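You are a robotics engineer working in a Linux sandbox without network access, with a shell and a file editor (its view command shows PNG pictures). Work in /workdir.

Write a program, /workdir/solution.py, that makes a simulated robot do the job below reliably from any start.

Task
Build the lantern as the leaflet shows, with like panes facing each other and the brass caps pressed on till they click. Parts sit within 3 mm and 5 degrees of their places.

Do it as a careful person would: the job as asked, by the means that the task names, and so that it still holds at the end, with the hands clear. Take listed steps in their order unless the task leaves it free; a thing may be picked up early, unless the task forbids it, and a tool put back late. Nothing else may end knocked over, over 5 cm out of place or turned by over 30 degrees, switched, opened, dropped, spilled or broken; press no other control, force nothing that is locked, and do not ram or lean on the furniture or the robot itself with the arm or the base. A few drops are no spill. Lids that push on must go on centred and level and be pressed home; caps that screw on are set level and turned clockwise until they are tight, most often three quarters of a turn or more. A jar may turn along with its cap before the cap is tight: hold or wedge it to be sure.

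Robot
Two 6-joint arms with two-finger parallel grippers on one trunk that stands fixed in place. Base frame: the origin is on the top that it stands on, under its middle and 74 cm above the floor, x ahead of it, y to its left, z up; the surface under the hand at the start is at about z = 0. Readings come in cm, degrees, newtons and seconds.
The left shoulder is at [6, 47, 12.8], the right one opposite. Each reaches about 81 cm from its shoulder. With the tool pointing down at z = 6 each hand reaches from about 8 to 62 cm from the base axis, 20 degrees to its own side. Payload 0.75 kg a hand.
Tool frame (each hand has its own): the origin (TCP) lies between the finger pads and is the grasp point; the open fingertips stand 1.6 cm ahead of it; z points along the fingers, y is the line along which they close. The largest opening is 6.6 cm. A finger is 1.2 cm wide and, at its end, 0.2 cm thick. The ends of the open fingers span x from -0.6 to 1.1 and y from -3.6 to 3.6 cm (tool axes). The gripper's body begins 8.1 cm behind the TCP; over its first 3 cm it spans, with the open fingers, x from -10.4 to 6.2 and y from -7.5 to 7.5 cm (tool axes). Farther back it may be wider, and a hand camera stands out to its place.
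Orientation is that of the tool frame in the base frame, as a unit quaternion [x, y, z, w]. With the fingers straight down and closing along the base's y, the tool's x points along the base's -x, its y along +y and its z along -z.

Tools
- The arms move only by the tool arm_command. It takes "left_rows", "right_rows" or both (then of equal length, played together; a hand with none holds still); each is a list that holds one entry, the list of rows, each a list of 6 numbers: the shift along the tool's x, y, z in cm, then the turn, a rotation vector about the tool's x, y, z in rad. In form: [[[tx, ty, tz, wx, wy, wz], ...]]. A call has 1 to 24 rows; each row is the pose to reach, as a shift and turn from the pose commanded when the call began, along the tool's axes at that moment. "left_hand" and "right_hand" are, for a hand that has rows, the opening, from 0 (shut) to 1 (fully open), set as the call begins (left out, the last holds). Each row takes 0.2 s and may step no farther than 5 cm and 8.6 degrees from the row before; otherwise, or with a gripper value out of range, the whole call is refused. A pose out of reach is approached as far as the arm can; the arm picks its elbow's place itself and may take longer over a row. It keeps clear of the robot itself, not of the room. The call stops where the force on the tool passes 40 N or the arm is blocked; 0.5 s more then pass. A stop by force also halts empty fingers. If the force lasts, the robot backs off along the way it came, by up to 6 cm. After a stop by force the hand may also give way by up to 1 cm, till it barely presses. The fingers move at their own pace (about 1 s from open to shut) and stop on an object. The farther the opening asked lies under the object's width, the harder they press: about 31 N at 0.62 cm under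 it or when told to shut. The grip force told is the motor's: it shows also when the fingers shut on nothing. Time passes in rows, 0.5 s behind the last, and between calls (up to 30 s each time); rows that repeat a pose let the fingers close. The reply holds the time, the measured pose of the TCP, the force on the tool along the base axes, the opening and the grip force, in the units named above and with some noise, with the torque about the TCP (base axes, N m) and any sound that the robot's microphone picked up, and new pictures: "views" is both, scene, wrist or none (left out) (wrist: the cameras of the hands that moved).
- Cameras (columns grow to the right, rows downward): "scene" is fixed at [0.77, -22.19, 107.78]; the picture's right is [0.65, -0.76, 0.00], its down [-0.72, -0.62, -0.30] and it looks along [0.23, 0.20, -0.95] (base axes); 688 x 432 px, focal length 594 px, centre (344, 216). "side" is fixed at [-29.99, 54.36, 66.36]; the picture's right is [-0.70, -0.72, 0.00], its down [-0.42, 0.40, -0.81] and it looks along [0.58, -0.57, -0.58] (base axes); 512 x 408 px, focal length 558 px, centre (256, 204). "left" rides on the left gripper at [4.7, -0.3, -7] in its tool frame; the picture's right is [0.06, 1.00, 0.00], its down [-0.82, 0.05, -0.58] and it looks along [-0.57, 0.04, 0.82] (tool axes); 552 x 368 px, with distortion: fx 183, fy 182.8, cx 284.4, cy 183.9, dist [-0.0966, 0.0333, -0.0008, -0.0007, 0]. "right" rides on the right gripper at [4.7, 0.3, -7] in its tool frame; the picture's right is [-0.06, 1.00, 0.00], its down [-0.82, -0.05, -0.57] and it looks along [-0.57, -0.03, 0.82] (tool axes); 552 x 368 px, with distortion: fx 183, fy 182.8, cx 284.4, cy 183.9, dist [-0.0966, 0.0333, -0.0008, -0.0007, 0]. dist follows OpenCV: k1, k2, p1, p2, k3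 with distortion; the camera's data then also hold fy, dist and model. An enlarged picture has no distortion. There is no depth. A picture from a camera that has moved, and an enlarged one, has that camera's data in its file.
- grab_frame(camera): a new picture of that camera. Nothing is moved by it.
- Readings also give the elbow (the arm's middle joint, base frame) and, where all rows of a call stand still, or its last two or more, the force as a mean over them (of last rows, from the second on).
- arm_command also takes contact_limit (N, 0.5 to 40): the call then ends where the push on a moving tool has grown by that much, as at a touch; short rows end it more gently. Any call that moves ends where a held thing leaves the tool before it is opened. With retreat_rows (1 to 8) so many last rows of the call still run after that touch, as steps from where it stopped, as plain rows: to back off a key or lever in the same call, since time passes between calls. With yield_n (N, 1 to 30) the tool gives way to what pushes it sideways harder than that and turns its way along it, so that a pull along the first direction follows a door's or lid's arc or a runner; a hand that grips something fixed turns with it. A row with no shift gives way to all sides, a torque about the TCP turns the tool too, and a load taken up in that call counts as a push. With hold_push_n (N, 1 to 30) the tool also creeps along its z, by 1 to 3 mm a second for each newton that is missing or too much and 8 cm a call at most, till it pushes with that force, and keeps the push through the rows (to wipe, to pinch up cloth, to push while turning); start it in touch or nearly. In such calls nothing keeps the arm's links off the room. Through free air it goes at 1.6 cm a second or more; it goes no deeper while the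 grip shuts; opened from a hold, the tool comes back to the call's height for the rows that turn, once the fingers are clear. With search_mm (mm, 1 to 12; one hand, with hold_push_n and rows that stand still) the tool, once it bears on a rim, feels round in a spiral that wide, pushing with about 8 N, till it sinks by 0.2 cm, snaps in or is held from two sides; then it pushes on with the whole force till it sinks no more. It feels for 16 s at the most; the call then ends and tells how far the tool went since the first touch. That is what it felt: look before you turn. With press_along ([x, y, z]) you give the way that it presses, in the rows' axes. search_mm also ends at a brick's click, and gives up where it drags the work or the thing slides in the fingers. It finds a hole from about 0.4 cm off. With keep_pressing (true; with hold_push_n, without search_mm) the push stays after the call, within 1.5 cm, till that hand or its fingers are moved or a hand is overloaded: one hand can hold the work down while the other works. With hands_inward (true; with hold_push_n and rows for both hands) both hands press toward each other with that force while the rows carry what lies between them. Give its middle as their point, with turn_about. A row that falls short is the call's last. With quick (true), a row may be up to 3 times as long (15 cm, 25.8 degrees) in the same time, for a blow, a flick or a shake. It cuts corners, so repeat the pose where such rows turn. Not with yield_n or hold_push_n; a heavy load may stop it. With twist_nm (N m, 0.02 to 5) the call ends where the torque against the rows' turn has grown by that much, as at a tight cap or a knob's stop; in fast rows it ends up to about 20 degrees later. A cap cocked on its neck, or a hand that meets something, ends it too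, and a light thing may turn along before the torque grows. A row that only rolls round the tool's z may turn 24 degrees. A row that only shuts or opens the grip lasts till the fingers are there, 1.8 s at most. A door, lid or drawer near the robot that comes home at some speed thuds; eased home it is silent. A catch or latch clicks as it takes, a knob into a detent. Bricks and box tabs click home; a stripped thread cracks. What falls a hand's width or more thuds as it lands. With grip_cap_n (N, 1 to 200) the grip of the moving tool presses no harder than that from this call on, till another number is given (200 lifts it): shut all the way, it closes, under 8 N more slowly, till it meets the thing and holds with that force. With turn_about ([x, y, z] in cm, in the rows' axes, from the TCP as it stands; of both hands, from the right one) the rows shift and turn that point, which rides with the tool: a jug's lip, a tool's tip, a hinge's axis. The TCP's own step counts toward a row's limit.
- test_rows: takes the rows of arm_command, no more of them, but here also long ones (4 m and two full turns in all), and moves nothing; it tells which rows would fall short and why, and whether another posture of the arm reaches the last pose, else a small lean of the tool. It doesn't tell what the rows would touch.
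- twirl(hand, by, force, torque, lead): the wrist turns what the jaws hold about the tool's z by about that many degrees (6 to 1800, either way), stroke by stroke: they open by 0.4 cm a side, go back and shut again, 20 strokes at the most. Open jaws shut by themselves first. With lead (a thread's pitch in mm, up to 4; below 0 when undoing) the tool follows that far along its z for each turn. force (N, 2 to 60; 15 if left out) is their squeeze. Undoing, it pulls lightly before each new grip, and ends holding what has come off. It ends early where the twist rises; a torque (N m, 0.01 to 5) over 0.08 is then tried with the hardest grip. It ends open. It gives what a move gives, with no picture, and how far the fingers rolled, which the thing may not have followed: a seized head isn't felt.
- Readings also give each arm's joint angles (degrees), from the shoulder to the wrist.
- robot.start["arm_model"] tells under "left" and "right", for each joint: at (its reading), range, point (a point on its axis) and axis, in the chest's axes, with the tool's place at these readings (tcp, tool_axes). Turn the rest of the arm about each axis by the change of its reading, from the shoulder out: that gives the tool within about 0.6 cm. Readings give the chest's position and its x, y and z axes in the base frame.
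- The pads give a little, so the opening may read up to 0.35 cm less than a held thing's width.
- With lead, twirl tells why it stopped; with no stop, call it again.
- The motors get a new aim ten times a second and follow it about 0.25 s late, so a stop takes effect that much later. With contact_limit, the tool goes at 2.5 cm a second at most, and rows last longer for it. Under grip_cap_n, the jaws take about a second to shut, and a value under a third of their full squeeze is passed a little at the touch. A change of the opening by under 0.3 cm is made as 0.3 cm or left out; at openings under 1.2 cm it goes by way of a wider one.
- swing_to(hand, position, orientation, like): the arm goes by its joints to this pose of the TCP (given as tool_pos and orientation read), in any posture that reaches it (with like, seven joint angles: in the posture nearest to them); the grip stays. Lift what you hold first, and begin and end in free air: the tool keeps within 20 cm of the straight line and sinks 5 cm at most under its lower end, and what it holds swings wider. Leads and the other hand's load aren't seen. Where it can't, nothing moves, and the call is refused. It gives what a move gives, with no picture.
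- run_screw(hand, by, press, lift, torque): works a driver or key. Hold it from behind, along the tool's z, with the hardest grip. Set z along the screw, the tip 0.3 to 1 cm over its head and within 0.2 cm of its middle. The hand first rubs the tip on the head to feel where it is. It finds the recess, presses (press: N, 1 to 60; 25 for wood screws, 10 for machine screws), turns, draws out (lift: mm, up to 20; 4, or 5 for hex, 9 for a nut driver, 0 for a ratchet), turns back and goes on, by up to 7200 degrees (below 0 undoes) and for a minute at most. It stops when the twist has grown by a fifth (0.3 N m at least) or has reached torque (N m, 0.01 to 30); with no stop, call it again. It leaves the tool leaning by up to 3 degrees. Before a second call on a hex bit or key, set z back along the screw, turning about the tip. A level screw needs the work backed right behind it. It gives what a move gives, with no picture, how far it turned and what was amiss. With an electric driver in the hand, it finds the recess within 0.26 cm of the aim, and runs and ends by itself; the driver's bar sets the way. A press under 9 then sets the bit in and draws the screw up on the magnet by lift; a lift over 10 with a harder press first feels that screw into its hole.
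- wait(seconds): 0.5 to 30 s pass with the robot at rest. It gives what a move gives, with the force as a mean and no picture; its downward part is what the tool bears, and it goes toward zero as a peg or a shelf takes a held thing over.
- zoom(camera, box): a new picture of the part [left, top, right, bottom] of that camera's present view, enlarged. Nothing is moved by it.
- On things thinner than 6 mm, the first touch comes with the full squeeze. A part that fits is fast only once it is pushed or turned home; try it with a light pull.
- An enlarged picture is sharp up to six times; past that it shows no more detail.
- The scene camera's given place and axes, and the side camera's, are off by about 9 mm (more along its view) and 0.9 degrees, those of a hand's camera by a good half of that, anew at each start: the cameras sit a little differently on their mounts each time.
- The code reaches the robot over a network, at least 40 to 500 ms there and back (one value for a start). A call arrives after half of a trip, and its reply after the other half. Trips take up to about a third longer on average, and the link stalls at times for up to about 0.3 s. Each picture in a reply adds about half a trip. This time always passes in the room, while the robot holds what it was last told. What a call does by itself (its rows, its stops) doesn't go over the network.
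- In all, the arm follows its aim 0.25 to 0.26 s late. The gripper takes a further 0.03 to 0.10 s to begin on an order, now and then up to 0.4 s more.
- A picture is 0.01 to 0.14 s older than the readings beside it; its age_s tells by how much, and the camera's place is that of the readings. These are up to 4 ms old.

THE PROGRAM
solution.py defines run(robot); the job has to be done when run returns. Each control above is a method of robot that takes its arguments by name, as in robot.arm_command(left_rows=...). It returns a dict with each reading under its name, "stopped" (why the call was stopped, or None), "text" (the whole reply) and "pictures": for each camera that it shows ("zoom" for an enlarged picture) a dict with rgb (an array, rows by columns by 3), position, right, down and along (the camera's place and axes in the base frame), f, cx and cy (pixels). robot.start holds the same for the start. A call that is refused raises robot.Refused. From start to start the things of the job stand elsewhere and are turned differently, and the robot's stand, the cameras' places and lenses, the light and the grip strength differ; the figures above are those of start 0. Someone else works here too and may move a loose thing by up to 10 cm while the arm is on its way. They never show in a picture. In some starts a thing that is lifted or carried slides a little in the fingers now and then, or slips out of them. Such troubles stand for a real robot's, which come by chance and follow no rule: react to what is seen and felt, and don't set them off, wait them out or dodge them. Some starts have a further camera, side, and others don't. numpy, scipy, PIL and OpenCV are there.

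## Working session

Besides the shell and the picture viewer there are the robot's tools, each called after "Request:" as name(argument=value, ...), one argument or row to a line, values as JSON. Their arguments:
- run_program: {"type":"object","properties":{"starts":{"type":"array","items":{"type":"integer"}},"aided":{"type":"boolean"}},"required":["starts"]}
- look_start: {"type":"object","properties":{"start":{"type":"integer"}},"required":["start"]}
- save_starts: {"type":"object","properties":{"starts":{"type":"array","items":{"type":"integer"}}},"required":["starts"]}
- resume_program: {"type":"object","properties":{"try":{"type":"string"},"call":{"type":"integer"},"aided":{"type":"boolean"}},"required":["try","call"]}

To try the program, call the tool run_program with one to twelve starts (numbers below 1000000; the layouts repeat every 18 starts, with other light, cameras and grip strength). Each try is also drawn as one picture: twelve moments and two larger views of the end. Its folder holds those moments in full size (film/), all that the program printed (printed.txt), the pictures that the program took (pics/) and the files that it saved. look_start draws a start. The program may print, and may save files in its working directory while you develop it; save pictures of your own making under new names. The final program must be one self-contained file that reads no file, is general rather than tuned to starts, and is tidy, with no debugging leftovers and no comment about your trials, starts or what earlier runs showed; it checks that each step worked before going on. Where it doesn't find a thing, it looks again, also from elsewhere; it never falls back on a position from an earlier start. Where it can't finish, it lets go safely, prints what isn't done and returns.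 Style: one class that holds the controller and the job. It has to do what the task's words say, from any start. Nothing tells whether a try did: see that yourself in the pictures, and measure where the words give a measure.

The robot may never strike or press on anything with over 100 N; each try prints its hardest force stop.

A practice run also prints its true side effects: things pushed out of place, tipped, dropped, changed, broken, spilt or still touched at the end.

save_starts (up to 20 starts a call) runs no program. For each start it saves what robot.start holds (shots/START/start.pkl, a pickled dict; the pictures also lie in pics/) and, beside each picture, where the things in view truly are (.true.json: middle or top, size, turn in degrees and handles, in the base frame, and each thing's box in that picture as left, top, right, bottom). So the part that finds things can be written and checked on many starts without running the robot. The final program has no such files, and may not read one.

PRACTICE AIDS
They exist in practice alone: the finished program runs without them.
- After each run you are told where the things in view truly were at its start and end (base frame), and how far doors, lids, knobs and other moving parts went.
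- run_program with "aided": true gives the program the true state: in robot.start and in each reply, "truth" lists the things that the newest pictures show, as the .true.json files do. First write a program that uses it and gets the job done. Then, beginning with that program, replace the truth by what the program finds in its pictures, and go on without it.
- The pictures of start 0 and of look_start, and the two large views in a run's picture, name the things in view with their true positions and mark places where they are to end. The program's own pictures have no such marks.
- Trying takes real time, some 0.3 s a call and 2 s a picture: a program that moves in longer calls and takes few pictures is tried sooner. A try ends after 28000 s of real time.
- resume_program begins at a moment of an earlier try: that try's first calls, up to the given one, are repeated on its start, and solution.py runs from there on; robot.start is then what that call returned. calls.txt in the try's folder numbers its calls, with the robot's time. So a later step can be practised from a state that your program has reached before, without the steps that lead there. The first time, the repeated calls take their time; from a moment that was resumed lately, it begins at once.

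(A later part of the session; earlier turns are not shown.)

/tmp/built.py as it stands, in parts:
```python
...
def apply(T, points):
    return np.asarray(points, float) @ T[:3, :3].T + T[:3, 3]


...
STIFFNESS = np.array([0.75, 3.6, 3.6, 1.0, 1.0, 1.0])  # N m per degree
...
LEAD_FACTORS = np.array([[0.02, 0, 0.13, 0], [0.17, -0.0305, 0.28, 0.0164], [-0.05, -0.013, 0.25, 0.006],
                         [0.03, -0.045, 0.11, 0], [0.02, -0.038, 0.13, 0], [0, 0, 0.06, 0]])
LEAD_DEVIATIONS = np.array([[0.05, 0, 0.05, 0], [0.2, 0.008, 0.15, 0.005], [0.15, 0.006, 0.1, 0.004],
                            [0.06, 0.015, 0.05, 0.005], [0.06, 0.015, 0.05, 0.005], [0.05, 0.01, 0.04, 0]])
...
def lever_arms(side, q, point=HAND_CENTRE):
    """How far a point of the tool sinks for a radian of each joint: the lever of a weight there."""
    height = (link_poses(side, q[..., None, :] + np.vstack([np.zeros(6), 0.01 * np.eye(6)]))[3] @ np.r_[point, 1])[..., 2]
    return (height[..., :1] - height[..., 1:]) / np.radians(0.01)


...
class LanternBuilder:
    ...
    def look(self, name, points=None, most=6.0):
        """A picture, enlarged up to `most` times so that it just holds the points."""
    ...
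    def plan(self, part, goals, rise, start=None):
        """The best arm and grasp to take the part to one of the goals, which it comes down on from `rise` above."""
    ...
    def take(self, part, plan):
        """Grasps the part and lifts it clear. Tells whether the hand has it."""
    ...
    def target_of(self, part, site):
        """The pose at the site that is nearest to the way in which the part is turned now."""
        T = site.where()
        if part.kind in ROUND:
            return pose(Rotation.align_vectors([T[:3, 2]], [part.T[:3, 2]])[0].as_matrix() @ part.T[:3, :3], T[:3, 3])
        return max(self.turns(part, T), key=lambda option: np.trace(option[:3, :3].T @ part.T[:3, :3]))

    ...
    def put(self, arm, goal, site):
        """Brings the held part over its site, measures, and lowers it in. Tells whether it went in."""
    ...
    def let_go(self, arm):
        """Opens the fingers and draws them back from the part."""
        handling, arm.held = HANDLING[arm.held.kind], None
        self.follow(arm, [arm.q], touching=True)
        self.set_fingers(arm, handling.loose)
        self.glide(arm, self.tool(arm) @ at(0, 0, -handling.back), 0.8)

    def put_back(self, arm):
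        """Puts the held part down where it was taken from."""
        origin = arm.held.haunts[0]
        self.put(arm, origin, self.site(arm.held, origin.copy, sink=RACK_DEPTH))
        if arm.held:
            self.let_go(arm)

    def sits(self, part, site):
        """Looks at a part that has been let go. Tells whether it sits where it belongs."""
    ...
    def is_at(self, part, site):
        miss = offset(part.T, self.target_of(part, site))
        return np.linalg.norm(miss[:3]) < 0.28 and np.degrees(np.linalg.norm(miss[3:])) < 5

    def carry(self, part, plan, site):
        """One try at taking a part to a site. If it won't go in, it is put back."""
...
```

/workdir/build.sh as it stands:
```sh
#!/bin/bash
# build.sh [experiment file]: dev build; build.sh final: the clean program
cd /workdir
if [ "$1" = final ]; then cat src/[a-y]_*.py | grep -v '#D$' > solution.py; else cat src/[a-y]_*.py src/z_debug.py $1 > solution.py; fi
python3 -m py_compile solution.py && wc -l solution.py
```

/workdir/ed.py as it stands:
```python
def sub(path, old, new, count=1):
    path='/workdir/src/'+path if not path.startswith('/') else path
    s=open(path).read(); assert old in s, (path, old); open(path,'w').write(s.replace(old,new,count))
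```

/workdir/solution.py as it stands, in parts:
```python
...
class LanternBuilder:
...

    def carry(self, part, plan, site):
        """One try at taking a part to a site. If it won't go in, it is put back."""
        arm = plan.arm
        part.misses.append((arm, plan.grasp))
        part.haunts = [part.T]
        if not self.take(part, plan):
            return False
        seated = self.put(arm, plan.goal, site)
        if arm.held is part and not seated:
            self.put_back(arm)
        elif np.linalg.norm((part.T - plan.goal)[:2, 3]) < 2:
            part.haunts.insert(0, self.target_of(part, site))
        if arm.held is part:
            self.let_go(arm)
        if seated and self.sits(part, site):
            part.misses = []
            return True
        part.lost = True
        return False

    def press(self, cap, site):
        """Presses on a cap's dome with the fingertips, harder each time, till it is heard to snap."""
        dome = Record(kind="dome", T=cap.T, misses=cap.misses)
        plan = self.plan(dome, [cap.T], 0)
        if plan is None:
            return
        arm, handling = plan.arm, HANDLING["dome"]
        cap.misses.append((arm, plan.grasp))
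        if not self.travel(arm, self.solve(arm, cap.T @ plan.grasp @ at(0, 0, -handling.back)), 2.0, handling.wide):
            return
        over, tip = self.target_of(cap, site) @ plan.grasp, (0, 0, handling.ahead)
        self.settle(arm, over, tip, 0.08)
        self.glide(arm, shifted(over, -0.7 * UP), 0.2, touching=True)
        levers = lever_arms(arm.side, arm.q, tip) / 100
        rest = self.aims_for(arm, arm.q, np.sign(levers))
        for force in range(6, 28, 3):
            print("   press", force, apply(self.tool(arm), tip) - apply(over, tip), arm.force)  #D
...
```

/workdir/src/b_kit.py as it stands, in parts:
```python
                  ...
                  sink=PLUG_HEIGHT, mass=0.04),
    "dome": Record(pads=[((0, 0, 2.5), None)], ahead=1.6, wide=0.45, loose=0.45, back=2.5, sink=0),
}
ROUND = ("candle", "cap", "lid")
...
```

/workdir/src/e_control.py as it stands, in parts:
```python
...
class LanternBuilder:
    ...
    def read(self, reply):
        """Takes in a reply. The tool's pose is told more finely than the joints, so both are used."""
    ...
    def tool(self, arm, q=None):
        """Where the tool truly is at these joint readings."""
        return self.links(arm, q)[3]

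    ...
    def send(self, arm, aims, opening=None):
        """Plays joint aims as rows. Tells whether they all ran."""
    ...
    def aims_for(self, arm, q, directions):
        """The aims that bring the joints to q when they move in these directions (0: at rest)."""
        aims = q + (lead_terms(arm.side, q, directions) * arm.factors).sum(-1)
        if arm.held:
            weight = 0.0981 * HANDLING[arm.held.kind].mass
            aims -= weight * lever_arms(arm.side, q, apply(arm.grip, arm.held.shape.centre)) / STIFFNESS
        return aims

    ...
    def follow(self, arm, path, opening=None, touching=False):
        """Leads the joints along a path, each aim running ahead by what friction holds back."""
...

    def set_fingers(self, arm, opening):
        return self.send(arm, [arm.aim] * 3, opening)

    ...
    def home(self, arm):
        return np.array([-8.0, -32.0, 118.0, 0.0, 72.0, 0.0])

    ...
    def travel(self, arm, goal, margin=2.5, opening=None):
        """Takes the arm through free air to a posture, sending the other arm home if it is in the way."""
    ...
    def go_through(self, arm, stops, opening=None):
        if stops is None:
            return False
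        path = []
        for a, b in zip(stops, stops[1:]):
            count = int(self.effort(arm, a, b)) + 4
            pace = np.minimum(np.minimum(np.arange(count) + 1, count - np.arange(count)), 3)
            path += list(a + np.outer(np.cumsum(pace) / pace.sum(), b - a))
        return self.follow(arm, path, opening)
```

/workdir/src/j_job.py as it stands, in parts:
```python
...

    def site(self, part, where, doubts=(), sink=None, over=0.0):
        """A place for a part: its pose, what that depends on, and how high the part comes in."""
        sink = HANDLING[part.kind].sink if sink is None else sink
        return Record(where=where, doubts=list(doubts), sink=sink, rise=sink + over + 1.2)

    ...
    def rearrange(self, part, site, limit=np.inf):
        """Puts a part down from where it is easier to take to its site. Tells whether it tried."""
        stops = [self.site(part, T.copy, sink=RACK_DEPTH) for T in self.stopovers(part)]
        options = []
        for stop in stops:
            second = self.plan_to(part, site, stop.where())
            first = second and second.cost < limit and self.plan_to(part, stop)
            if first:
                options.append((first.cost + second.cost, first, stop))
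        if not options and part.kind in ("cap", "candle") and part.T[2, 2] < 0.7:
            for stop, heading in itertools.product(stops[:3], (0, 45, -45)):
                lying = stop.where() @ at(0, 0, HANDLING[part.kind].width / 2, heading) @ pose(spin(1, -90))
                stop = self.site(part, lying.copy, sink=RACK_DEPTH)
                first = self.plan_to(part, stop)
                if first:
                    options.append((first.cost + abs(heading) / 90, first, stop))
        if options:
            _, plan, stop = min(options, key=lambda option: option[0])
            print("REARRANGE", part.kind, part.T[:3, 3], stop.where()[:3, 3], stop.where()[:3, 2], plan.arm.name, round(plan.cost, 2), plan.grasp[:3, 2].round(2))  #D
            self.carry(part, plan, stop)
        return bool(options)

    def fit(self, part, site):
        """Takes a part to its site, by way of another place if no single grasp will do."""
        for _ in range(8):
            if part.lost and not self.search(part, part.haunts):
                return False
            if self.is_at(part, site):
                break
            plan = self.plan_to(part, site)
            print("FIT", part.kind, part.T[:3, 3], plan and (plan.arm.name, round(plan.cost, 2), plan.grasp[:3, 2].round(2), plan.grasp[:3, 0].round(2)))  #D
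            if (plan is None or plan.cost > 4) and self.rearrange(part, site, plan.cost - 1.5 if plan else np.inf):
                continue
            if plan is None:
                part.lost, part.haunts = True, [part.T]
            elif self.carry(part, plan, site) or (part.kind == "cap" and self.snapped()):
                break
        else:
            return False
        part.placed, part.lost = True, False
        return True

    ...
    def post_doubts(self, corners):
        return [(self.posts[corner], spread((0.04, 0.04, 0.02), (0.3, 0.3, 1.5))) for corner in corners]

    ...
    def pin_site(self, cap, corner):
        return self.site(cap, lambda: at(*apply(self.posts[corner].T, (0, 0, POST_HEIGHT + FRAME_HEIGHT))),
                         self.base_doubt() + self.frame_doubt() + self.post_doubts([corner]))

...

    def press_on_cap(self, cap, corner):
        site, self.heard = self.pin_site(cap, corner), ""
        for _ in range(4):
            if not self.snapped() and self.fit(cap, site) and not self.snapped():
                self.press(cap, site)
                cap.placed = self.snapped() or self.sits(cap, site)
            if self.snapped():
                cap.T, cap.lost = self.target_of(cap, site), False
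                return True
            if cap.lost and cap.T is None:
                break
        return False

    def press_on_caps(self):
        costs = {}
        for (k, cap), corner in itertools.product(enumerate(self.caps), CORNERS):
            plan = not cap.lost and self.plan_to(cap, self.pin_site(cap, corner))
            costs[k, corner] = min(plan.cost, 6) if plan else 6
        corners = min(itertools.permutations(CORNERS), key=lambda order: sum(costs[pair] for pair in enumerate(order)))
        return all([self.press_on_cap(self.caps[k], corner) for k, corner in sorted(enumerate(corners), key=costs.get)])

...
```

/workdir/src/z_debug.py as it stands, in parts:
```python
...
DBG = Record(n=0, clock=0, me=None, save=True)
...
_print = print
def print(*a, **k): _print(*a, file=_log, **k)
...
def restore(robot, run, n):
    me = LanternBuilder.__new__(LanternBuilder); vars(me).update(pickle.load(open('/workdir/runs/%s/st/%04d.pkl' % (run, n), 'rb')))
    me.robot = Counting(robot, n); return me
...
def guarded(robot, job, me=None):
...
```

```bash
cd /workdir; cp -r src /workdir/v/src_a; cat > /tmp/e2.py <<'EOF'
from ed import sub
import re
p='/workdir/src/i_handling.py'; s=open(p).read()
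a=s.index('    def carry(self'); 
s=s[:a]+'''    def carry(self, part, plan, site):
        """One try at taking a part to a site. If it won't go in, it is put back."""
        arm = plan.arm
        part.misses.append((arm, plan.grasp))
        part.haunts, self.heard = [part.T], ""
        if not self.take(part, plan):
            return False
        seated = self.put(arm, plan.goal, site)
        if arm.held is part and not seated:
            self.put_back(arm)
        elif np.linalg.norm((part.T - plan.goal)[:2, 3]) < 2:
            part.haunts.insert(0, self.target_of(part, site))
        if seated and site.snaps:
            self.press(arm)
        if arm.held is part:
            self.let_go(arm)
        if site.snaps and self.snapped():
            part.T, part.lost = self.target_of(part, site), False
            return True
        part.lost = not (seated and self.sits(part, site))
        return not part.lost and not site.snaps

    def press(self, arm):
        """Pushes the held part straight down, ever harder, till it is heard to snap."""
        levers = lever_arms(arm.side, arm.q, apply(arm.grip, (0, 0, 0))) / 100
        rest = self.aims_for(arm, arm.q, np.sign(levers))
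        for forces in ((3, 6, 9), (10, 11, 12), (14, 15, 16), (18, 19, 20), (22, 23, 24)):
            print("   press", forces[-1], self.tool(arm)[:3, 3], arm.force)  #D
            if self.snapped() or not arm.held or np.linalg.norm(arm.force) > 32:
                break
            if not self.send(arm, rest + np.outer(forces, levers / STIFFNESS)):
                break

    def snapped(self):
        return "snap" in self.heard or "click" in self.heard
'''
open(p,'w').write(s)
sub('b_kit.py','''    "dome": Record(pads=[((0, 0, 2.5), None)], ahead=1.6, wide=0.45, loose=0.45, back=2.5, sink=0),
''','')
sub('j_job.py','sink=None, over=0.0):','sink=None, over=0.0, snaps=False):')
sub('j_job.py','rise=sink + over + 1.2)','rise=sink + over + 1.2, snaps=snaps)')
sub('j_job.py','''            if self.is_at(part, site):''','''            if self.is_at(part, site) and not site.snaps:''')
sub('j_job.py','''            elif self.carry(part, plan, site) or (part.kind == "cap" and self.snapped()):''','''            elif self.carry(part, plan, site):''')
sub('j_job.py','''self.post_doubts([corner]))''','''self.post_doubts([corner]), snaps=True)''')
sub('j_job.py','''            self.carry(part, plan, stop)
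''','''            if self.carry(part, plan, stop):
                part.misses = []
''')
p='/workdir/src/j_job.py'; s=open(p).read()
a=s.index('    def press_on_cap(self'); b=s.index('    def press_on_caps(self')
s=s[:a]+s[b:]
s=s.replace('''        return all([self.press_on_cap(self.caps[k], corner) for k, corner in sorted(enumerate(corners), key=costs.get)])''','''        return all([self.fit(self.caps[k], self.pin_site(self.caps[k], corner))
                    for k, corner in sorted(enumerate(corners), key=costs.get)])''')
open(p,'w').write(s)
sub('e_control.py','''        return self.follow(arm, path, opening)
''','''        done = self.follow(arm, path, opening)
        if done and abs(arm.q - path[-1])[:3].max() > 0.8:
            print("RESET LEADS", arm.q - path[-1])  #D
            self.forget_leads(arm)
        return done
''')
sub('e_control.py','''    def set_fingers(''','''    def forget_leads(self, arm):
        """Leads that were learnt while the hand touched something are wrong, so the learning starts anew."""
        arm.factors, arm.factor_doubt = LEAD_FACTORS.copy(), np.diag(LEAD_DEVIATIONS.ravel() ** 2)

    def set_fingers(''')
EOF
python3 /tmp/e2.py; cat > x9.py <<'EOF'
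RUN, N = open('/workdir/v/n').read().split()
def job(me):
    me.press_on_caps()
    for a in me.arms: me.travel(a, me.home(a))
    me.look('scene'); _print([(t['centre'][2], t['tilt']) for t in DBG.truth or [] if 'cap' in t['name']])
    _print(' '.join(' '.join(l.split()[:2]) if 'snap' not in l else 'SNAP' for l in open('log.txt') if l.strip().startswith(('press', 'FIT', '!!', 'RESET'))))
def run(robot): guarded(robot, job, restore(robot, RUN, int(N)))
EOF
./build.sh x9.py; for d in runs/021_start20[14] runs/018_start1{14,19,20,22,24}; do echo $d $(grep -B1 -m1 '^FIT cap' $d/log.txt | head -1); done
```

```text
1935 solution.py
runs/021_start201 STATE 471 t=735
runs/021_start204 STATE 455 t=940
runs/018_start114 STATE 471 t=844
runs/018_start119 STATE 390 t=665
runs/018_start120 STATE 415 t=795
runs/018_start122 STATE 420 t=687
runs/018_start124 STATE 414 t=718
```

```bash
cd /workdir; cat >> src/z_debug.py <<'EOF'
def resumed(robot):
    import glob
    for f in sorted(glob.glob('/workdir/runs/*/st/*.pkl'), reverse=True):
        run, n = f.split('/')[3], int(f[-8:-4])
        try: C = [l.split() for l in open('/workdir/runs/%s/calls.txt' % run) if l[0].isdigit()]
        except OSError: continue
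        c = [c for c in C if int(c[0]) == n]
        if c and abs(float(c[0][1]) - robot.start.get('clock', -1)) < 0.06:
            me = restore(robot, run, n)
            if abs(me.arms[0].q - np.delete(robot.start['left_joint angles'], 2)).max() < 0.5: print('RESUMED', run, n); return me
def resumed_named(robot):
    return restore(robot, *[f(x) for f, x in zip((str, int), open('/workdir/v/n').read().split())])
EOF
sed -i '1d; s/restore(robot, RUN, int(N))/resumed(robot) or resumed_named(robot)/' x9.py; echo 021_start201 471 > v/n; ./build.sh x9.py; for p in 021_start201:471 021_start204:455 018_start114:471 018_start119:390 018_start120:415 018_start122:420 018_start124:414; do grep -E "^${p#*:} " runs/${p%:*}/calls.txt; done
```

```text
1946 solution.py
471 735.4 s zoom
455 941.5 s zoom
471 844.9 s zoom
390 665.6 s zoom
415 796.5 s zoom
420 687.0 s zoom
414 718.0 s zoom
```

Request:
resume_program(
  try="021_start201",
  call=471,
  aided=true,
)

```text
start 201: the program ran to its end; ended at 1068 s after 160 calls; force stops 0; side effects: none; picture: runs/027_start201/film.png
truly, at the start (base frame, cm): battery candle middle [15.1, -25.4, 3.0], turned 6.0 degrees; grooved post middle [42.0, 28.0, 8.8], turned -90.0 degrees; grooved post middle [42.0, 21.5, 8.8], turned -90.0 degrees; grooved post middle [42.0, 15.0, 8.8], turned -90.0 degrees; grooved post middle [42.0, 8.5, 8.8], turned -90.0 degrees; orange resin pane middle [41.0, -24.5, 6.6], turned 0.0 degrees; teal resin pane middle [41.0, -30.7, 6.6], turned 0.0 degrees; orange resin pane middle [41.0, -36.9, 6.6], turned 0.0 degrees; teal resin pane middle [41.0, -43.1, 6.6], turned 0.0 degrees; lantern top frame middle [28.0, 20.0, 3.0], turned -90.0 degrees; lantern lid middle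 [23.5, -35.4, 3.5], turned -80.0 degrees; brass cap middle [47.3, -17.1, 2.4], turned 148.0 degrees; brass cap middle [42.9, -53.4, 0.9], turned -2.0 degrees; brass cap middle [21.8, -8.3, 2.4], turned 104.0 degrees; brass cap middle [50.2, -33.7, 1.0], turned -104.0 degrees; red t-shirt middle [61.8, 32.7, 3.1], its own corners (two of the hem, then the upper outer ends) [[69.5, 33.4, 0.1], [62.3, 32.4, 0.1], [56.7, 42.8, 0.1], [67.2, 25.2, 0.1]], the middle of its top edge [53.3, 35.1, 0.5], 20% lying open
truly, at the end (base frame, cm): battery candle middle [33.5, -8.0, 5.5], turned 22.0 degrees; grooved post middle [38.5, -13.0, 9.8], turned 90.0 degrees; grooved post middle [28.5, -3.0, 9.8], turned -90.0 degrees; grooved post middle [38.5, -3.0, 9.8], turned -180.0 degrees; grooved post middle [28.5, -13.0, 9.8], turned 0.0 degrees; orange resin pane middle [33.5, -3.0, 9.4], turned 0.0 degrees; teal resin pane middle [38.5, -8.0, 9.4], turned 90.0 degrees; orange resin pane middle [33.4, -13.0, 9.4], turned 0.0 degrees; teal resin pane middle [28.5, -8.0, 9.4], turned 90.0 degrees; lantern top frame middle [33.5, -8.0, 15.4], turned 90.0 degrees; lantern lid middle [23.5, -35.4, 3.5], turned -80.0 degrees; brass cap middle [28.5, -3.0, 17.1], turned -150.0 degrees; brass cap middle [38.6, -3.0, 17.1], turned -124.0 degrees; brass cap middle [28.5, -13.0, 17.1], turned -147.0 degrees; brass cap middle [38.5, -13.0, 17.1], turned -90.0 degrees; red t-shirt middle [61.8, 32.7, 3.1], its own corners (two of the hem, then the upper outer ends) [[69.5, 33.4, 0.1], [62.3, 32.4, 0.1], [56.7, 42.8, 0.1], [67.2, 25.2, 0.1]], the middle of its top edge [53.3, 35.1, 0.5], 20% lying open
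[(17.1, 0), (17.1, 0), (17.1, 0), (17.1, 0)]
FIT cap press 9 SNAP press 12 FIT cap press 9 press 12 press 16 press 20 press 24 FIT cap press 9 SNAP press 12 FIT cap RESET LEADS press 9 press 12 SNAP press 16 FIT cap press 9 press 12 SNAP press 16
[] snaps 4 cpu 76
```

Request:
resume_program(
  try="021_start204",
  call=455,
  aided=true,
)

```text
start 204: the program ran to its end; ended at 1243 s after 127 calls; force stops 0; side effects: none; picture: runs/028_start204/film.png
truly, at the start (base frame, cm): battery candle middle [28.3, 6.3, 4.4], turned 30.0 degrees; grooved post middle [42.0, 28.0, 8.8], turned -90.0 degrees; grooved post middle [42.0, 21.5, 8.8], turned -90.0 degrees; grooved post middle [42.0, 15.0, 8.8], turned -90.0 degrees; grooved post middle [42.0, 8.5, 8.8], turned -90.0 degrees; orange resin pane middle [41.0, -24.5, 6.6], turned 0.0 degrees; teal resin pane middle [41.0, -30.7, 6.6], turned 0.0 degrees; orange resin pane middle [41.0, -36.9, 6.6], turned 0.0 degrees; teal resin pane middle [41.0, -43.1, 6.6], turned 0.0 degrees; lantern top frame middle [28.0, 20.0, 3.0], turned -90.0 degrees; lantern lid middle [28.9, -39.8, 3.5], turned -56.0 degrees; brass cap middle [47.6, -39.4, 2.4], turned -97.0 degrees; brass cap middle [17.4, -5.2, 1.0], turned -121.0 degrees; brass cap middle [44.4, -5.0, 2.4], turned 99.0 degrees; brass cap middle [23.0, -13.3, 2.4], turned 17.0 degrees; lantern base middle [33.5, -8.0, 2.9], turned -90.0 degrees
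truly, at the end (base frame, cm): battery candle middle [33.5, -7.9, 5.5], turned 134.0 degrees; grooved post middle [38.6, -13.0, 9.8], turned 90.0 degrees; grooved post middle [28.5, -3.0, 9.8], turned -90.0 degrees; grooved post middle [38.5, -3.0, 9.8], turned -180.0 degrees; grooved post middle [28.5, -13.0, 9.8], turned 0.0 degrees; orange resin pane middle [33.5, -3.0, 9.4], turned 0.0 degrees; teal resin pane middle [38.5, -7.9, 9.4], turned -90.0 degrees; orange resin pane middle [33.6, -12.9, 9.4], turned 0.0 degrees; teal resin pane middle [28.5, -8.0, 9.4], turned 90.0 degrees; lantern top frame middle [33.6, -7.9, 15.4], turned 90.0 degrees; lantern lid middle [28.9, -39.8, 3.5], turned -56.0 degrees; brass cap middle [28.5, -13.0, 17.1], turned 170.0 degrees; brass cap middle [38.6, -13.0, 17.1], turned 48.0 degrees; brass cap middle [28.5, -3.0, 17.1], turned 160.0 degrees; brass cap middle [38.5, -3.0, 17.1], turned 80.0 degrees; red t-shirt middle [61.7, 32.7, 3.1], its own corners (two of the hem, then the upper outer ends) [[69.5, 33.4, 0.1], [62.3, 32.4, 0.1], [56.7, 42.8, 0.1], [67.1, 25.2, 0.1]], the middle of its top edge [53.3, 35.1, 0.5], 20% lying open
[(17.1, 0), (17.1, 0), (17.1, 0), (17.1, 0)]
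FIT cap press 9 press 12 SNAP press 16 FIT cap press 9 press 12 SNAP press 16 FIT cap press 9 press 12 SNAP press 16 FIT cap press 9 SNAP press 12
[] snaps 4 cpu 80
```

Request:
resume_program(
  try="018_start119",
  call=390,
  aided=true,
)

```text
start 119: the program ran to its end; ended at 1129 s after 271 calls; force stops 1, the hardest at 40 N; side effects: none; picture: runs/029_start119/film.png
truly, at the start (base frame, cm): battery candle middle [21.6, -2.1, 4.4], turned -149.0 degrees; grooved post middle [42.0, 33.0, 8.8], turned -90.0 degrees; grooved post middle [42.0, 26.5, 8.8], turned -90.0 degrees; grooved post middle [42.0, 20.0, 8.8], turned -90.0 degrees; grooved post middle [42.0, 13.5, 8.8], turned -90.0 degrees; orange resin pane middle [41.0, -19.5, 6.6], turned 0.0 degrees; teal resin pane middle [41.0, -25.7, 6.6], turned 0.0 degrees; orange resin pane middle [41.0, -31.9, 6.6], turned 0.0 degrees; teal resin pane middle [41.0, -38.1, 6.6], turned 0.0 degrees; lantern top frame middle [28.0, 25.0, 3.0], turned -90.0 degrees; lantern lid middle [13.6, -14.6, 2.1], turned 97.0 degrees; brass cap middle [45.7, -45.0, 1.0], turned -135.0 degrees; brass cap middle [33.8, -30.6, 2.4], turned 173.0 degrees; brass cap middle [36.3, -13.1, 2.5], turned -127.0 degrees; brass cap middle [49.5, -32.0, 1.0], turned -111.0 degrees; lantern base middle [33.5, -3.0, 2.9], turned -90.0 degrees
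truly, at the end (base frame, cm): battery candle middle [33.5, -2.9, 5.5], turned -116.0 degrees; grooved post middle [28.5, 2.1, 9.8], turned -90.0 degrees; grooved post middle [38.5, -8.0, 9.8], turned 90.0 degrees; grooved post middle [28.5, -8.0, 9.8], turned 0.0 degrees; grooved post middle [38.5, 2.1, 9.8], turned 180.0 degrees; orange resin pane middle [33.5, 2.1, 9.4], turned 0.0 degrees; teal resin pane middle [38.5, -3.0, 9.4], turned 90.0 degrees; orange resin pane middle [33.5, -8.0, 9.4], turned 0.0 degrees; teal resin pane middle [28.5, -3.0, 9.4], turned 90.0 degrees; lantern top frame middle [33.5, -2.9, 15.4], turned 90.0 degrees; lantern lid middle [13.6, -14.6, 2.1], turned 97.0 degrees; brass cap middle [28.5, -8.0, 17.2], turned -34.0 degrees; brass cap middle [38.5, -8.0, 17.2], turned -17.0 degrees; brass cap middle [38.5, 2.0, 17.1], turned 172.0 degrees; brass cap middle [28.5, 2.1, 17.2], turned -96.0 degrees; red t-shirt middle [61.8, 37.7, 3.1], its own corners (two of the hem, then the upper outer ends) [[69.5, 38.4, 0.1], [62.3, 37.4, 0.1], [56.7, 47.8, 0.1], [67.2, 30.2, 0.1]], the middle of its top edge [53.3, 40.1, 0.5], 20% lying open
[(17.2, 0), (17.2, 0), (17.1, 0), (17.2, 0)]
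FIT cap press 9 press 12 press 16 press 20 press 24 FIT cap press 9 press 12 press 16 press 20 press 24 SNAP FIT cap press 9 press 12 press 16 press 20 !! t=831 FIT cap !! t=854 FIT cap press 9 press 12 press 16 press 20 press 24 FIT cap press 9 press 12 press 16 press 20 press 24 SNAP FIT cap press 9 press 12 press 16 press 20 press 24 FIT cap press 9 press 12 press 16 press 20 press 24 SNAP FIT cap RESET LEADS press 9 SNAP press 12
[] snaps 4 cpu 64
```

Request:
resume_program(
  try="018_start124",
  call=414,
  aided=true,
)

```text
start 124: the program ran to its end; ended at 984 s after 128 calls; force stops 0; side effects: none; picture: runs/030_start124/film.png
truly, at the start (base frame, cm): battery candle middle [30.2, -21.1, 4.4], turned -48.0 degrees; grooved post middle [47.0, 33.0, 8.8], turned -90.0 degrees; grooved post middle [47.0, 26.5, 8.8], turned -90.0 degrees; grooved post middle [47.0, 20.0, 8.8], turned -90.0 degrees; grooved post middle [47.0, 13.5, 8.8], turned -90.0 degrees; orange resin pane middle [46.0, -19.5, 6.6], turned 0.0 degrees; teal resin pane middle [46.0, -25.7, 6.6], turned 0.0 degrees; orange resin pane middle [46.0, -31.9, 6.6], turned 0.0 degrees; teal resin pane middle [46.0, -38.1, 6.6], turned 0.0 degrees; lantern top frame middle [33.0, 25.0, 3.0], turned -90.0 degrees; lantern lid middle [22.9, -37.8, 3.2], turned -103.0 degrees; brass cap middle [24.4, -20.9, 2.4], turned 78.0 degrees; brass cap middle [49.5, -48.5, 0.9], turned 1.0 degrees; brass cap middle [28.5, -3.6, 2.5], turned -45.0 degrees; brass cap middle [41.5, 10.1, 2.4], turned -42.0 degrees; lantern base middle [38.5, -3.0, 2.9], turned -90.0 degrees
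truly, at the end (base frame, cm): battery candle middle [38.6, -3.0, 5.5], turned -51.0 degrees; grooved post middle [43.5, -8.0, 9.8], turned 90.0 degrees; grooved post middle [33.5, -8.0, 9.8], turned 0.0 degrees; grooved post middle [33.5, 2.0, 9.8], turned -90.0 degrees; grooved post middle [43.6, 2.0, 9.8], turned -180.0 degrees; orange resin pane middle [38.6, 2.0, 9.4], turned 0.0 degrees; teal resin pane middle [43.6, -3.0, 9.4], turned 90.0 degrees; orange resin pane middle [38.6, -8.0, 9.4], turned 0.0 degrees; teal resin pane middle [33.6, -2.9, 9.4], turned 90.0 degrees; lantern top frame middle [38.6, -3.0, 15.4], turned -90.0 degrees; lantern lid middle [22.8, -37.8, 3.1], turned -103.0 degrees; brass cap middle [33.5, -8.0, 17.1], turned 137.0 degrees; brass cap middle [43.6, 2.1, 17.1], turned -7.0 degrees; brass cap middle [43.5, -8.0, 17.1], turned -45.0 degrees; brass cap middle [33.5, 2.0, 17.1], turned 25.0 degrees; red t-shirt middle [66.7, 37.7, 3.1], its own corners (two of the hem, then the upper outer ends) [[74.5, 38.4, 0.1], [67.3, 37.4, 0.1], [61.6, 47.8, 0.1], [72.1, 30.2, 0.1]], the middle of its top edge [58.3, 40.1, 0.5], 20% lying open
[(17.1, 0), (17.1, 0), (17.1, 0), (17.1, 0)]
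FIT cap press 9 SNAP press 12 FIT cap press 9 SNAP press 12 FIT cap press 9 SNAP press 12 FIT cap press 9 SNAP press 12
[] snaps 4 cpu 59
```

```bash
cd /workdir; grep -B3 -A3 RESET runs/02[7-9]*/log.txt runs/030*/log.txt | cut -c1-200; grep -E 'FIT|press|down|entered|!!|sits cap' runs/027_start201/log.txt | sed -E 's/ +/ /g' | cut -c1-120
```

```text
runs/027_start201/log.txt-  <fit> t=815..933 cpu 18.4 -> True
runs/027_start201/log.txt-STATE 565 t=933
runs/027_start201/log.txt-FIT cap [-11.72  -0.32   1.51] ('right', np.float64(1.27), array([ 0.26,  0.01, -0.97]), array([0.97, 0.04, 0.26]))
runs/027_start201/log.txt:RESET LEADS [-1.09 -0.03  0.18  0.6  -0.02 -0.61]
runs/027_start201/log.txt-  <travel> t=933..954 cpu 0.8 -> True
runs/027_start201/log.txt-  [14] t=954 right 0.79/444 d0.07 | cap 0.81/33 [-0.01  0.02 -0.01  0.04  0.39 -0.01]
runs/027_start201/log.txt-      truth cap [-11.7  -0.3   2.4] yaw 104.0 tilt 0 | est [-11.72  -0.3    2.49] yaw 0.4 tilt 0.9
--
runs/029_start119/log.txt-   shut 1.68
runs/029_start119/log.txt-  <take> t=1060..1078 cpu 0.6 -> True
runs/029_start119/log.txt-  <travel> t=1078..1099 cpu 0.7 -> True
runs/029_start119/log.txt:RESET LEADS [ 0.03  0.23 -0.83 -0.02  0.15  0.06]
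runs/029_start119/log.txt-  <post_hand> t=1099..1103 cpu 0.4 -> True
runs/029_start119/log.txt-  [38] t=1103 left 0.63/602 d0.06 right 0.71/341 d0.03 | cap 0.59/116 [-0.07 -0.04  0.06 -0.26  0.7  -0.02] base 0.00/0 [0. 0. 0. 0. 0. 0.] frame 0.67/385 [ 0.02 -0.    0.   
runs/029_start119/log.txt-      truth cap [ 5.   5.1 19.2] yaw 172.0 tilt 7 | est [ 4.93  5.15 19.25] yaw -59.9 tilt 0.4
FIT cap [ 16.74 -25.75 0.11] ('right', np.float64(0.89), array([ 0., -0., -1.]), array([-1. , 0.02, -0. ]))
 entered [ 0.01 -0.02 -0.69] [12.1 12.5 5.7]
 down [0.03 0.05 0.21] [ 6.2 5.4 14.6]
 press 9 [ 5.02 -5.02 18.4 ] [ 6.2 5.4 14.6]
 !! t=811 None ['heard: snap']
 press 12 [ 4.87 -5.13 18.07] [ 6.6 8.3 18.6]
 <press> t=809..811 cpu 0.0 -> None
FIT cap [13.87 -8.98 1.24] ('right', np.float64(1.07), array([ 0., -0., -1.]), array([-0.55, 0.84, -0. ]))
 entered [-0.03 0.07 -0.7 ] [ 8.9 17.6 5.1]
 down [-0.05 0.05 0.18] [ 4.4 9. 15.3]
 press 9 [-5.12 5.07 18.07] [ 4.4 9. 15.3]
 press 12 [-5.16 4.98 17.93] [ 0.5 1.8 14.1]
 press 16 [-5.22 4.97 17.8 ] [ 0.3 0.8 17.7]
 press 20 [-5.22 4.96 17.8 ] [-2.8 -7. 17.1]
 press 24 [-5.23 4.97 17.79] [ 4. 9. 33.1]
 <press> t=878..884 cpu 0.0 -> None
 sits cap 0.65 [-0.03 -0.01 0.22 -0.02 0.04 -0. ]
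FIT cap [-4.96 4.99 16.36] ('right', np.float64(0.71), array([ 0., 0., -1.]), array([-0.16, -0.99, -0. ]))
 entered [-0.01 0.01 -0.68] [ 7.8 15.5 9.7]
 down [-0.01 -0.01 0.19] [ -6.6 -10.8 -0.3]
 press 9 [-4.89 4.87 18.33] [ -6.6 -10.8 -0.3]
 !! t=929 None ['heard: snap']
 press 12 [-4.93 4.77 18.06] [ 2. 4.9 13.7]
 <press> t=927..929 cpu 0.0 -> None
FIT cap [-11.72 -0.32 1.51] ('right', np.float64(1.27), array([ 0.26, 0.01, -0.97]), array([0.97, 0.04, 0.26]))
 entered [-0.05 0.06 -0.72] [ 3.1 2.8 11.7]
 down [-0.02 0.05 0.18] [-1.2 -2.1 9.8]
 press 9 [-4.95 -5.05 18.12] [-1.2 -2.1 9.8]
 press 12 [-4.96 -5.11 18.02] [ 3.2 5.7 17.2]
 !! t=992 None ['heard: snap']
 press 16 [-5.02 -5.23 17.83] [ 7.9 9.5 24.4]
 <press> t=988..992 cpu 0.0 -> None
FIT cap [ 9.41 -46.37 0.95] ('right', np.float64(2.89), array([ 0. , -0.8, -0.6]), array([ 0. , -0.6, 0.8]))
 entered [ 0.03 0.02 -0.73] [0.1 3.5 6. ]
 down [0.04 0.11 0.16] [0.7 7. 9.1]
 press 9 [ 4.18 5.11 18.08] [0.7 7. 9.1]
 press 12 [ 4.18 5.1 18. ] [ 2.7 6.4 17.6]
 !! t=1049 None ['heard: snap']
 press 16 [ 4.12 5.08 17.8 ] [ 0.5 2.1 17.6]
 <press> t=1046..1049 cpu 0.0 -> None
```

```bash
cd /workdir; grep -E 'FIT|press [0-9]|down|entered|!!|sits cap|truth cap|shut' runs/029_start119/log.txt | sed -E 's/ +/ /g; s/np.float64//; s/array//g; s/yaw [-0-9.]+ //g' | cut -c1-120
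```

```text
FIT cap [ 12.25 -42.03 0.14] ('right', (0.79), ([-0., 0., -1.]), ([ 0.03, -1. , -0. ]))
 truth cap [ 12.2 -42.1 1. ] tilt 0 | est [ 12.22 -42.03 1.13] tilt 0.6
 shut 1.68
 truth cap [-5. -4.9 19.3] tilt 1 | est [-5.05 -4.85 19.42] tilt 0.4
 truth cap [-4.9 -5. 18.6] tilt 0 | est [-4.95 -4.94 18.78] tilt 0.1
 entered [ 0.01 0.09 -0.69] [ 1.2 2.1 11.9]
 truth cap [-4.9 -4.9 17.2] tilt 0 | est [-4.96 -4.86 17.35] tilt 0.3
 down [-0.02 0.06 0.21] [ 0.5 3.8 12.5]
 press 9 [-5. -4.86 18.17] [ 0.5 3.8 12.5]
 press 12 [-4.99 -4.97 17.92] [ 1. 1.3 15.5]
 press 16 [-5.04 -5.04 17.75] [-4.2 -6.2 10.5]
 press 20 [-5.04 -5.03 17.74] [ 0.2 1.2 19.8]
 press 24 [-5.04 -5.02 17.72] [ 5. 8.5 33.3]
 truth cap [-5. -5.1 17.2] tilt 0 | est [-5. -4.96 17.38] tilt 0.0
 sits cap 0.64 [-0.03 -0. 0.24 0.03 0. 0. ]
FIT cap [-5. -4.96 16.38] ('right', (0.65), ([ 0., -0., -1.]), ([-0.78, 0.63, -0. ]))
 truth cap [-5. -5.1 17.2] tilt 0 | est [-5.01 -4.98 17.37] tilt 0.5
 shut 1.72
 truth cap [-4.9 -5. 18.7] tilt 1 | est [-4.97 -4.95 18.83] tilt 0.6
 truth cap [-5. -5. 18.7] tilt 0 | est [-5.04 -4.96 18.82] tilt 0.1
 entered [ 0.01 0.02 -0.7 ] [0.2 1.7 9.9]
 truth cap [-5. -5. 17.2] tilt 0 | est [-5.03 -4.9 17.33] tilt 0.6
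 down [-0.02 0.06 0.19] [ 4.6 6.3 15.7]
 press 9 [-5.05 -4.95 18.23] [ 4.6 6.3 15.7]
 press 12 [-5.11 -5.06 18. ] [ 3.2 5.6 17. ]
 press 16 [-5.16 -5.18 17.75] [-4. -6.7 10.3]
 press 20 [-5.15 -5.15 17.72] [-1.1 -0.8 18.7]
 press 24 [-5.13 -5.16 17.71] [ 2.1 4.1 26.9]
 !! t=786 None ['heard: snap']
FIT cap [ 0.29 -27.6 1.46] ('right', (0.9), ([-0., -0., -1.]), ([ 0.99, 0.1 , -0. ]))
 truth cap [ 0.3 -27.7 2.4] tilt 0 | est [ 0.29 -27.61 2.46] tilt 0.7
 shut 1.72
 truth cap [ 5. -5. 19.5] tilt 0 | est [ 5. -4.82 19.62] tilt 0.4
 truth cap [ 5.1 -5. 18.5] tilt 1 | est [ 5.07 -4.87 18.64] tilt 0.1
 entered [-0.02 -0.03 -0.7 ] [14. 16.3 6.5]
 truth cap [ 5.1 -5. 17.2] tilt 0 | est [ 5.07 -4.84 17.32] tilt 0.3
 down [0.06 0.01 0.19] [-11.5 -13.9 -2.3]
 press 9 [ 5.03 -4.94 18.26] [-11.5 -13.9 -2.3]
 press 12 [ 5. -4.98 18.07] [ 1. 0.8 14.6]
 press 16 [ 4.99 -4.99 17.76] [ 7.3 7.7 22.9]
 press 20 [ 4.95 -5.03 17.77] [ 1.7 1.8 22. ]
 !! t=831 stopped in row 3 (right hand): the force on the tool passed its limit at 40 N (the readings are from after the
 truth cap [ 5. -5.1 17.2] tilt 0 | est [ 5.04 -4.91 17.29] tilt 0.0
 sits cap 0.61 [ 0.05 -0.08 0.17 0.03 0.02 -0. ]
FIT cap [ 5.04 -4.91 16.29] ('right', (0.76), ([ 0., 0., -1.]), ([-1. , -0.06, -0. ]))
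 truth cap [ 5. -5.1 17.2] tilt 0 | est [ 4.99 -4.9 17.29] tilt 0.1
 shut 1.68
 !! t=854 stopped in row 6 (right hand): the held thing left the tool; the commanded pose is now the measured one ['stop
FIT cap [ 5.03 -4.89 16.34] ('right', (0.74), ([ 0., -0., -1.]), ([-0.72, 0.7 , -0. ]))
 truth cap [ 5.1 -5.1 17.2] tilt 0 | est [ 4.99 -4.87 17.33] tilt 0.1
 shut 1.68
 truth cap [ 5. -4.8 18.5] tilt 0 | est [ 5.01 -4.71 18.59] tilt 0.3
 truth cap [ 5. -5. 18.6] tilt 0 | est [ 4.95 -4.86 18.66] tilt 0.1
 entered [ 0.05 -0.02 -0.73] [14.6 17.1 6. ]
 truth cap [ 5.1 -5. 17.2] tilt 0 | est [ 5.02 -4.83 17.3 ] tilt 0.3
 down [0.03 0.03 0.17] [13.8 16.5 5.8]
 press 9 [ 5.12 -4.96 18.41] [13.8 16.5 5.8]
 press 12 [ 5.04 -5.1 18.26] [-1.8 -3. 11.2]
 press 16 [ 5.06 -5.07 18.16] [ 4.2 4.5 17.6]
 press 20 [ 5.06 -5.13 17.77] [ 3.5 3.6 20. ]
 press 24 [ 5.07 -5.11 17.76] [ 8.9 10. 29.6]
 truth cap [ 5. -5.1 17.2] tilt 0 | est [ 5.03 -4.98 17.16] tilt 0.1
 sits cap 0.54 [ 0.03 -0.12 0.03 0.03 -0.07 -0. ]
FIT cap [ 5.03 -4.98 16.16] ('right', (0.89), ([-0., -0., -1.]), ([ 0.36, 0.93, -0. ]))
 truth cap [ 5. -5.1 17.2] tilt 0 | est [ 4.98 -5.02 17.16] tilt 0.5
 shut 1.64
 truth cap [ 5. -4.9 19.5] tilt 1 | est [ 5.01 -4.77 19.56] tilt 0.3
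 truth cap [ 5.1 -5.1 18.7] tilt 1 | est [ 5.08 -4.97 18.81] tilt 0.0
 entered [-0.02 -0.03 -0.69] [14.3 16.7 4.8]
 truth cap [ 5. -5.1 17.2] tilt 1 | est [ 4.98 -4.99 17.33] tilt 0.4
 down [-0.06 -0.03 0.2 ] [-1.8 -1.9 4.7]
 press 9 [ 5. -4.98 18.12] [-1.8 -1.9 4.7]
 press 12 [ 4.97 -5.02 18.02] [ 1.2 1. 14.2]
 press 16 [ 4.95 -5.08 17.76] [ 3.9 4.5 19. ]
 press 20 [ 4.94 -5.12 17.76] [-0.5 0.5 21.5]
 press 24 [ 4.94 -5.12 17.75] [ 6.2 8.1 31.4]
 !! t=947 None ['heard: snap']
FIT cap [ 16.04 -29.02 0.15] ('right', (1.1), ([-0.26, -0.02, -0.97]), ([-0.96, -0.08, 0.26]))
 truth cap [ 16. -29.1 1. ] tilt 0 | est [ 16.02 -29.02 1.14] tilt 1.8
 shut 1.68
 truth cap [-4.9 5.2 19.1] tilt 2 | est [-4.96 5.28 19.24] tilt 1.3
 truth cap [-4.9 5. 18.5] tilt 1 | est [-4.98 5.09 18.66] tilt 0.2
 entered [-0.07 -0.05 -0.69] [ 4.2 8.8 -1.1]
 truth cap [-4.9 5. 17.2] tilt 1 | est [-5.02 5.13 17.33] tilt 1.0
 down [0.01 0.05 0.19] [-3.4 -9.1 0.5]
 press 9 [-5.13 5.06 18.35] [-3.4 -9.1 0.5]
 press 12 [-5.16 4.93 18.19] [-2.4 -5.1 10.6]
 press 16 [-5.21 4.83 17.75] [ 3.2 7.4 17.7]
 press 20 [-5.23 4.8 17.73] [ 3.1 4.2 19.6]
 press 24 [-5.25 4.77 17.71] [-2. -5.8 20.3]
 truth cap [-5. 4.9 17.2] tilt 0 | est [-5.04 5.06 17.33] tilt 0.0
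 sits cap 0.72 [-0.01 -0.01 0.18 -0.03 0.02 -0. ]
FIT cap [-5.04 5.06 16.33] ('left', (0.72), ([-0., -0., -1.]), ([ 0.49, 0.87, -0. ]))
 truth cap [-5. 4.9 17.2] tilt 0 | est [-5.01 5.08 17.33] tilt 0.2
 shut 1.72
 truth cap [-5. 5.1 19.3] tilt 0 | est [-5.08 5.18 19.38] tilt 0.3
 truth cap [-5. 4.9 18.6] tilt 1 | est [-5.08 5.02 18.73] tilt 0.1
 entered [ 0.04 0. -0.67] [ 8.8 -17.9 7.5]
 truth cap [-5. 5. 17.2] tilt 1 | est [-5.07 5.05 17.32] tilt 0.7
 down [0.02 0.01 0.19] [ 4.2 -8.8 12.4]
 press 9 [-5.04 5. 18.35] [ 4.2 -8.8 12.4]
 press 12 [-5.05 5. 18.33] [ 2. -4. 15.6]
 press 16 [-5.08 5.14 17.78] [ 2.5 -5.1 17. ]
 press 20 [-5.09 5.13 17.78] [ 1.2 -0.8 20. ]
 press 24 [-5.07 5.12 17.78] [ 6.7 -15.2 33.1]
 !! t=1058 None ['heard: snap']
FIT cap [ 2.83 -10.12 1.57] ('right', (1.55), ([ 0.02, 0.47, -0.88]), ([0.04, 0.88, 0.47]))
 truth cap [ 2.8 -10.2 2.5] tilt 9 | est [ 2.85 -10.14 2.56] tilt 2.0
 shut 1.68
 truth cap [ 5. 5.1 19.2] tilt 7 | est [ 4.93 5.15 19.25] tilt 0.4
 truth cap [ 5.1 5. 18.7] tilt 8 | est [ 5.02 5.11 18.79] tilt 0.1
 entered [ 0.15 0.03 -0.69] [2.5 4.4 8.7]
 truth cap [ 5.1 5. 17.2] tilt 2 | est [ 5.04 5.08 17.31] tilt 0.8
 down [0.02 0.01 0.17] [-2.3 -1.8 5.3]
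 press 9 [ 4.61 4.87 18.09] [-2.3 -1.8 5.3]
 !! t=1113 None ['heard: snap']
 press 12 [ 4.53 4.74 17.96] [-3.1 -4.7 10.6]
```

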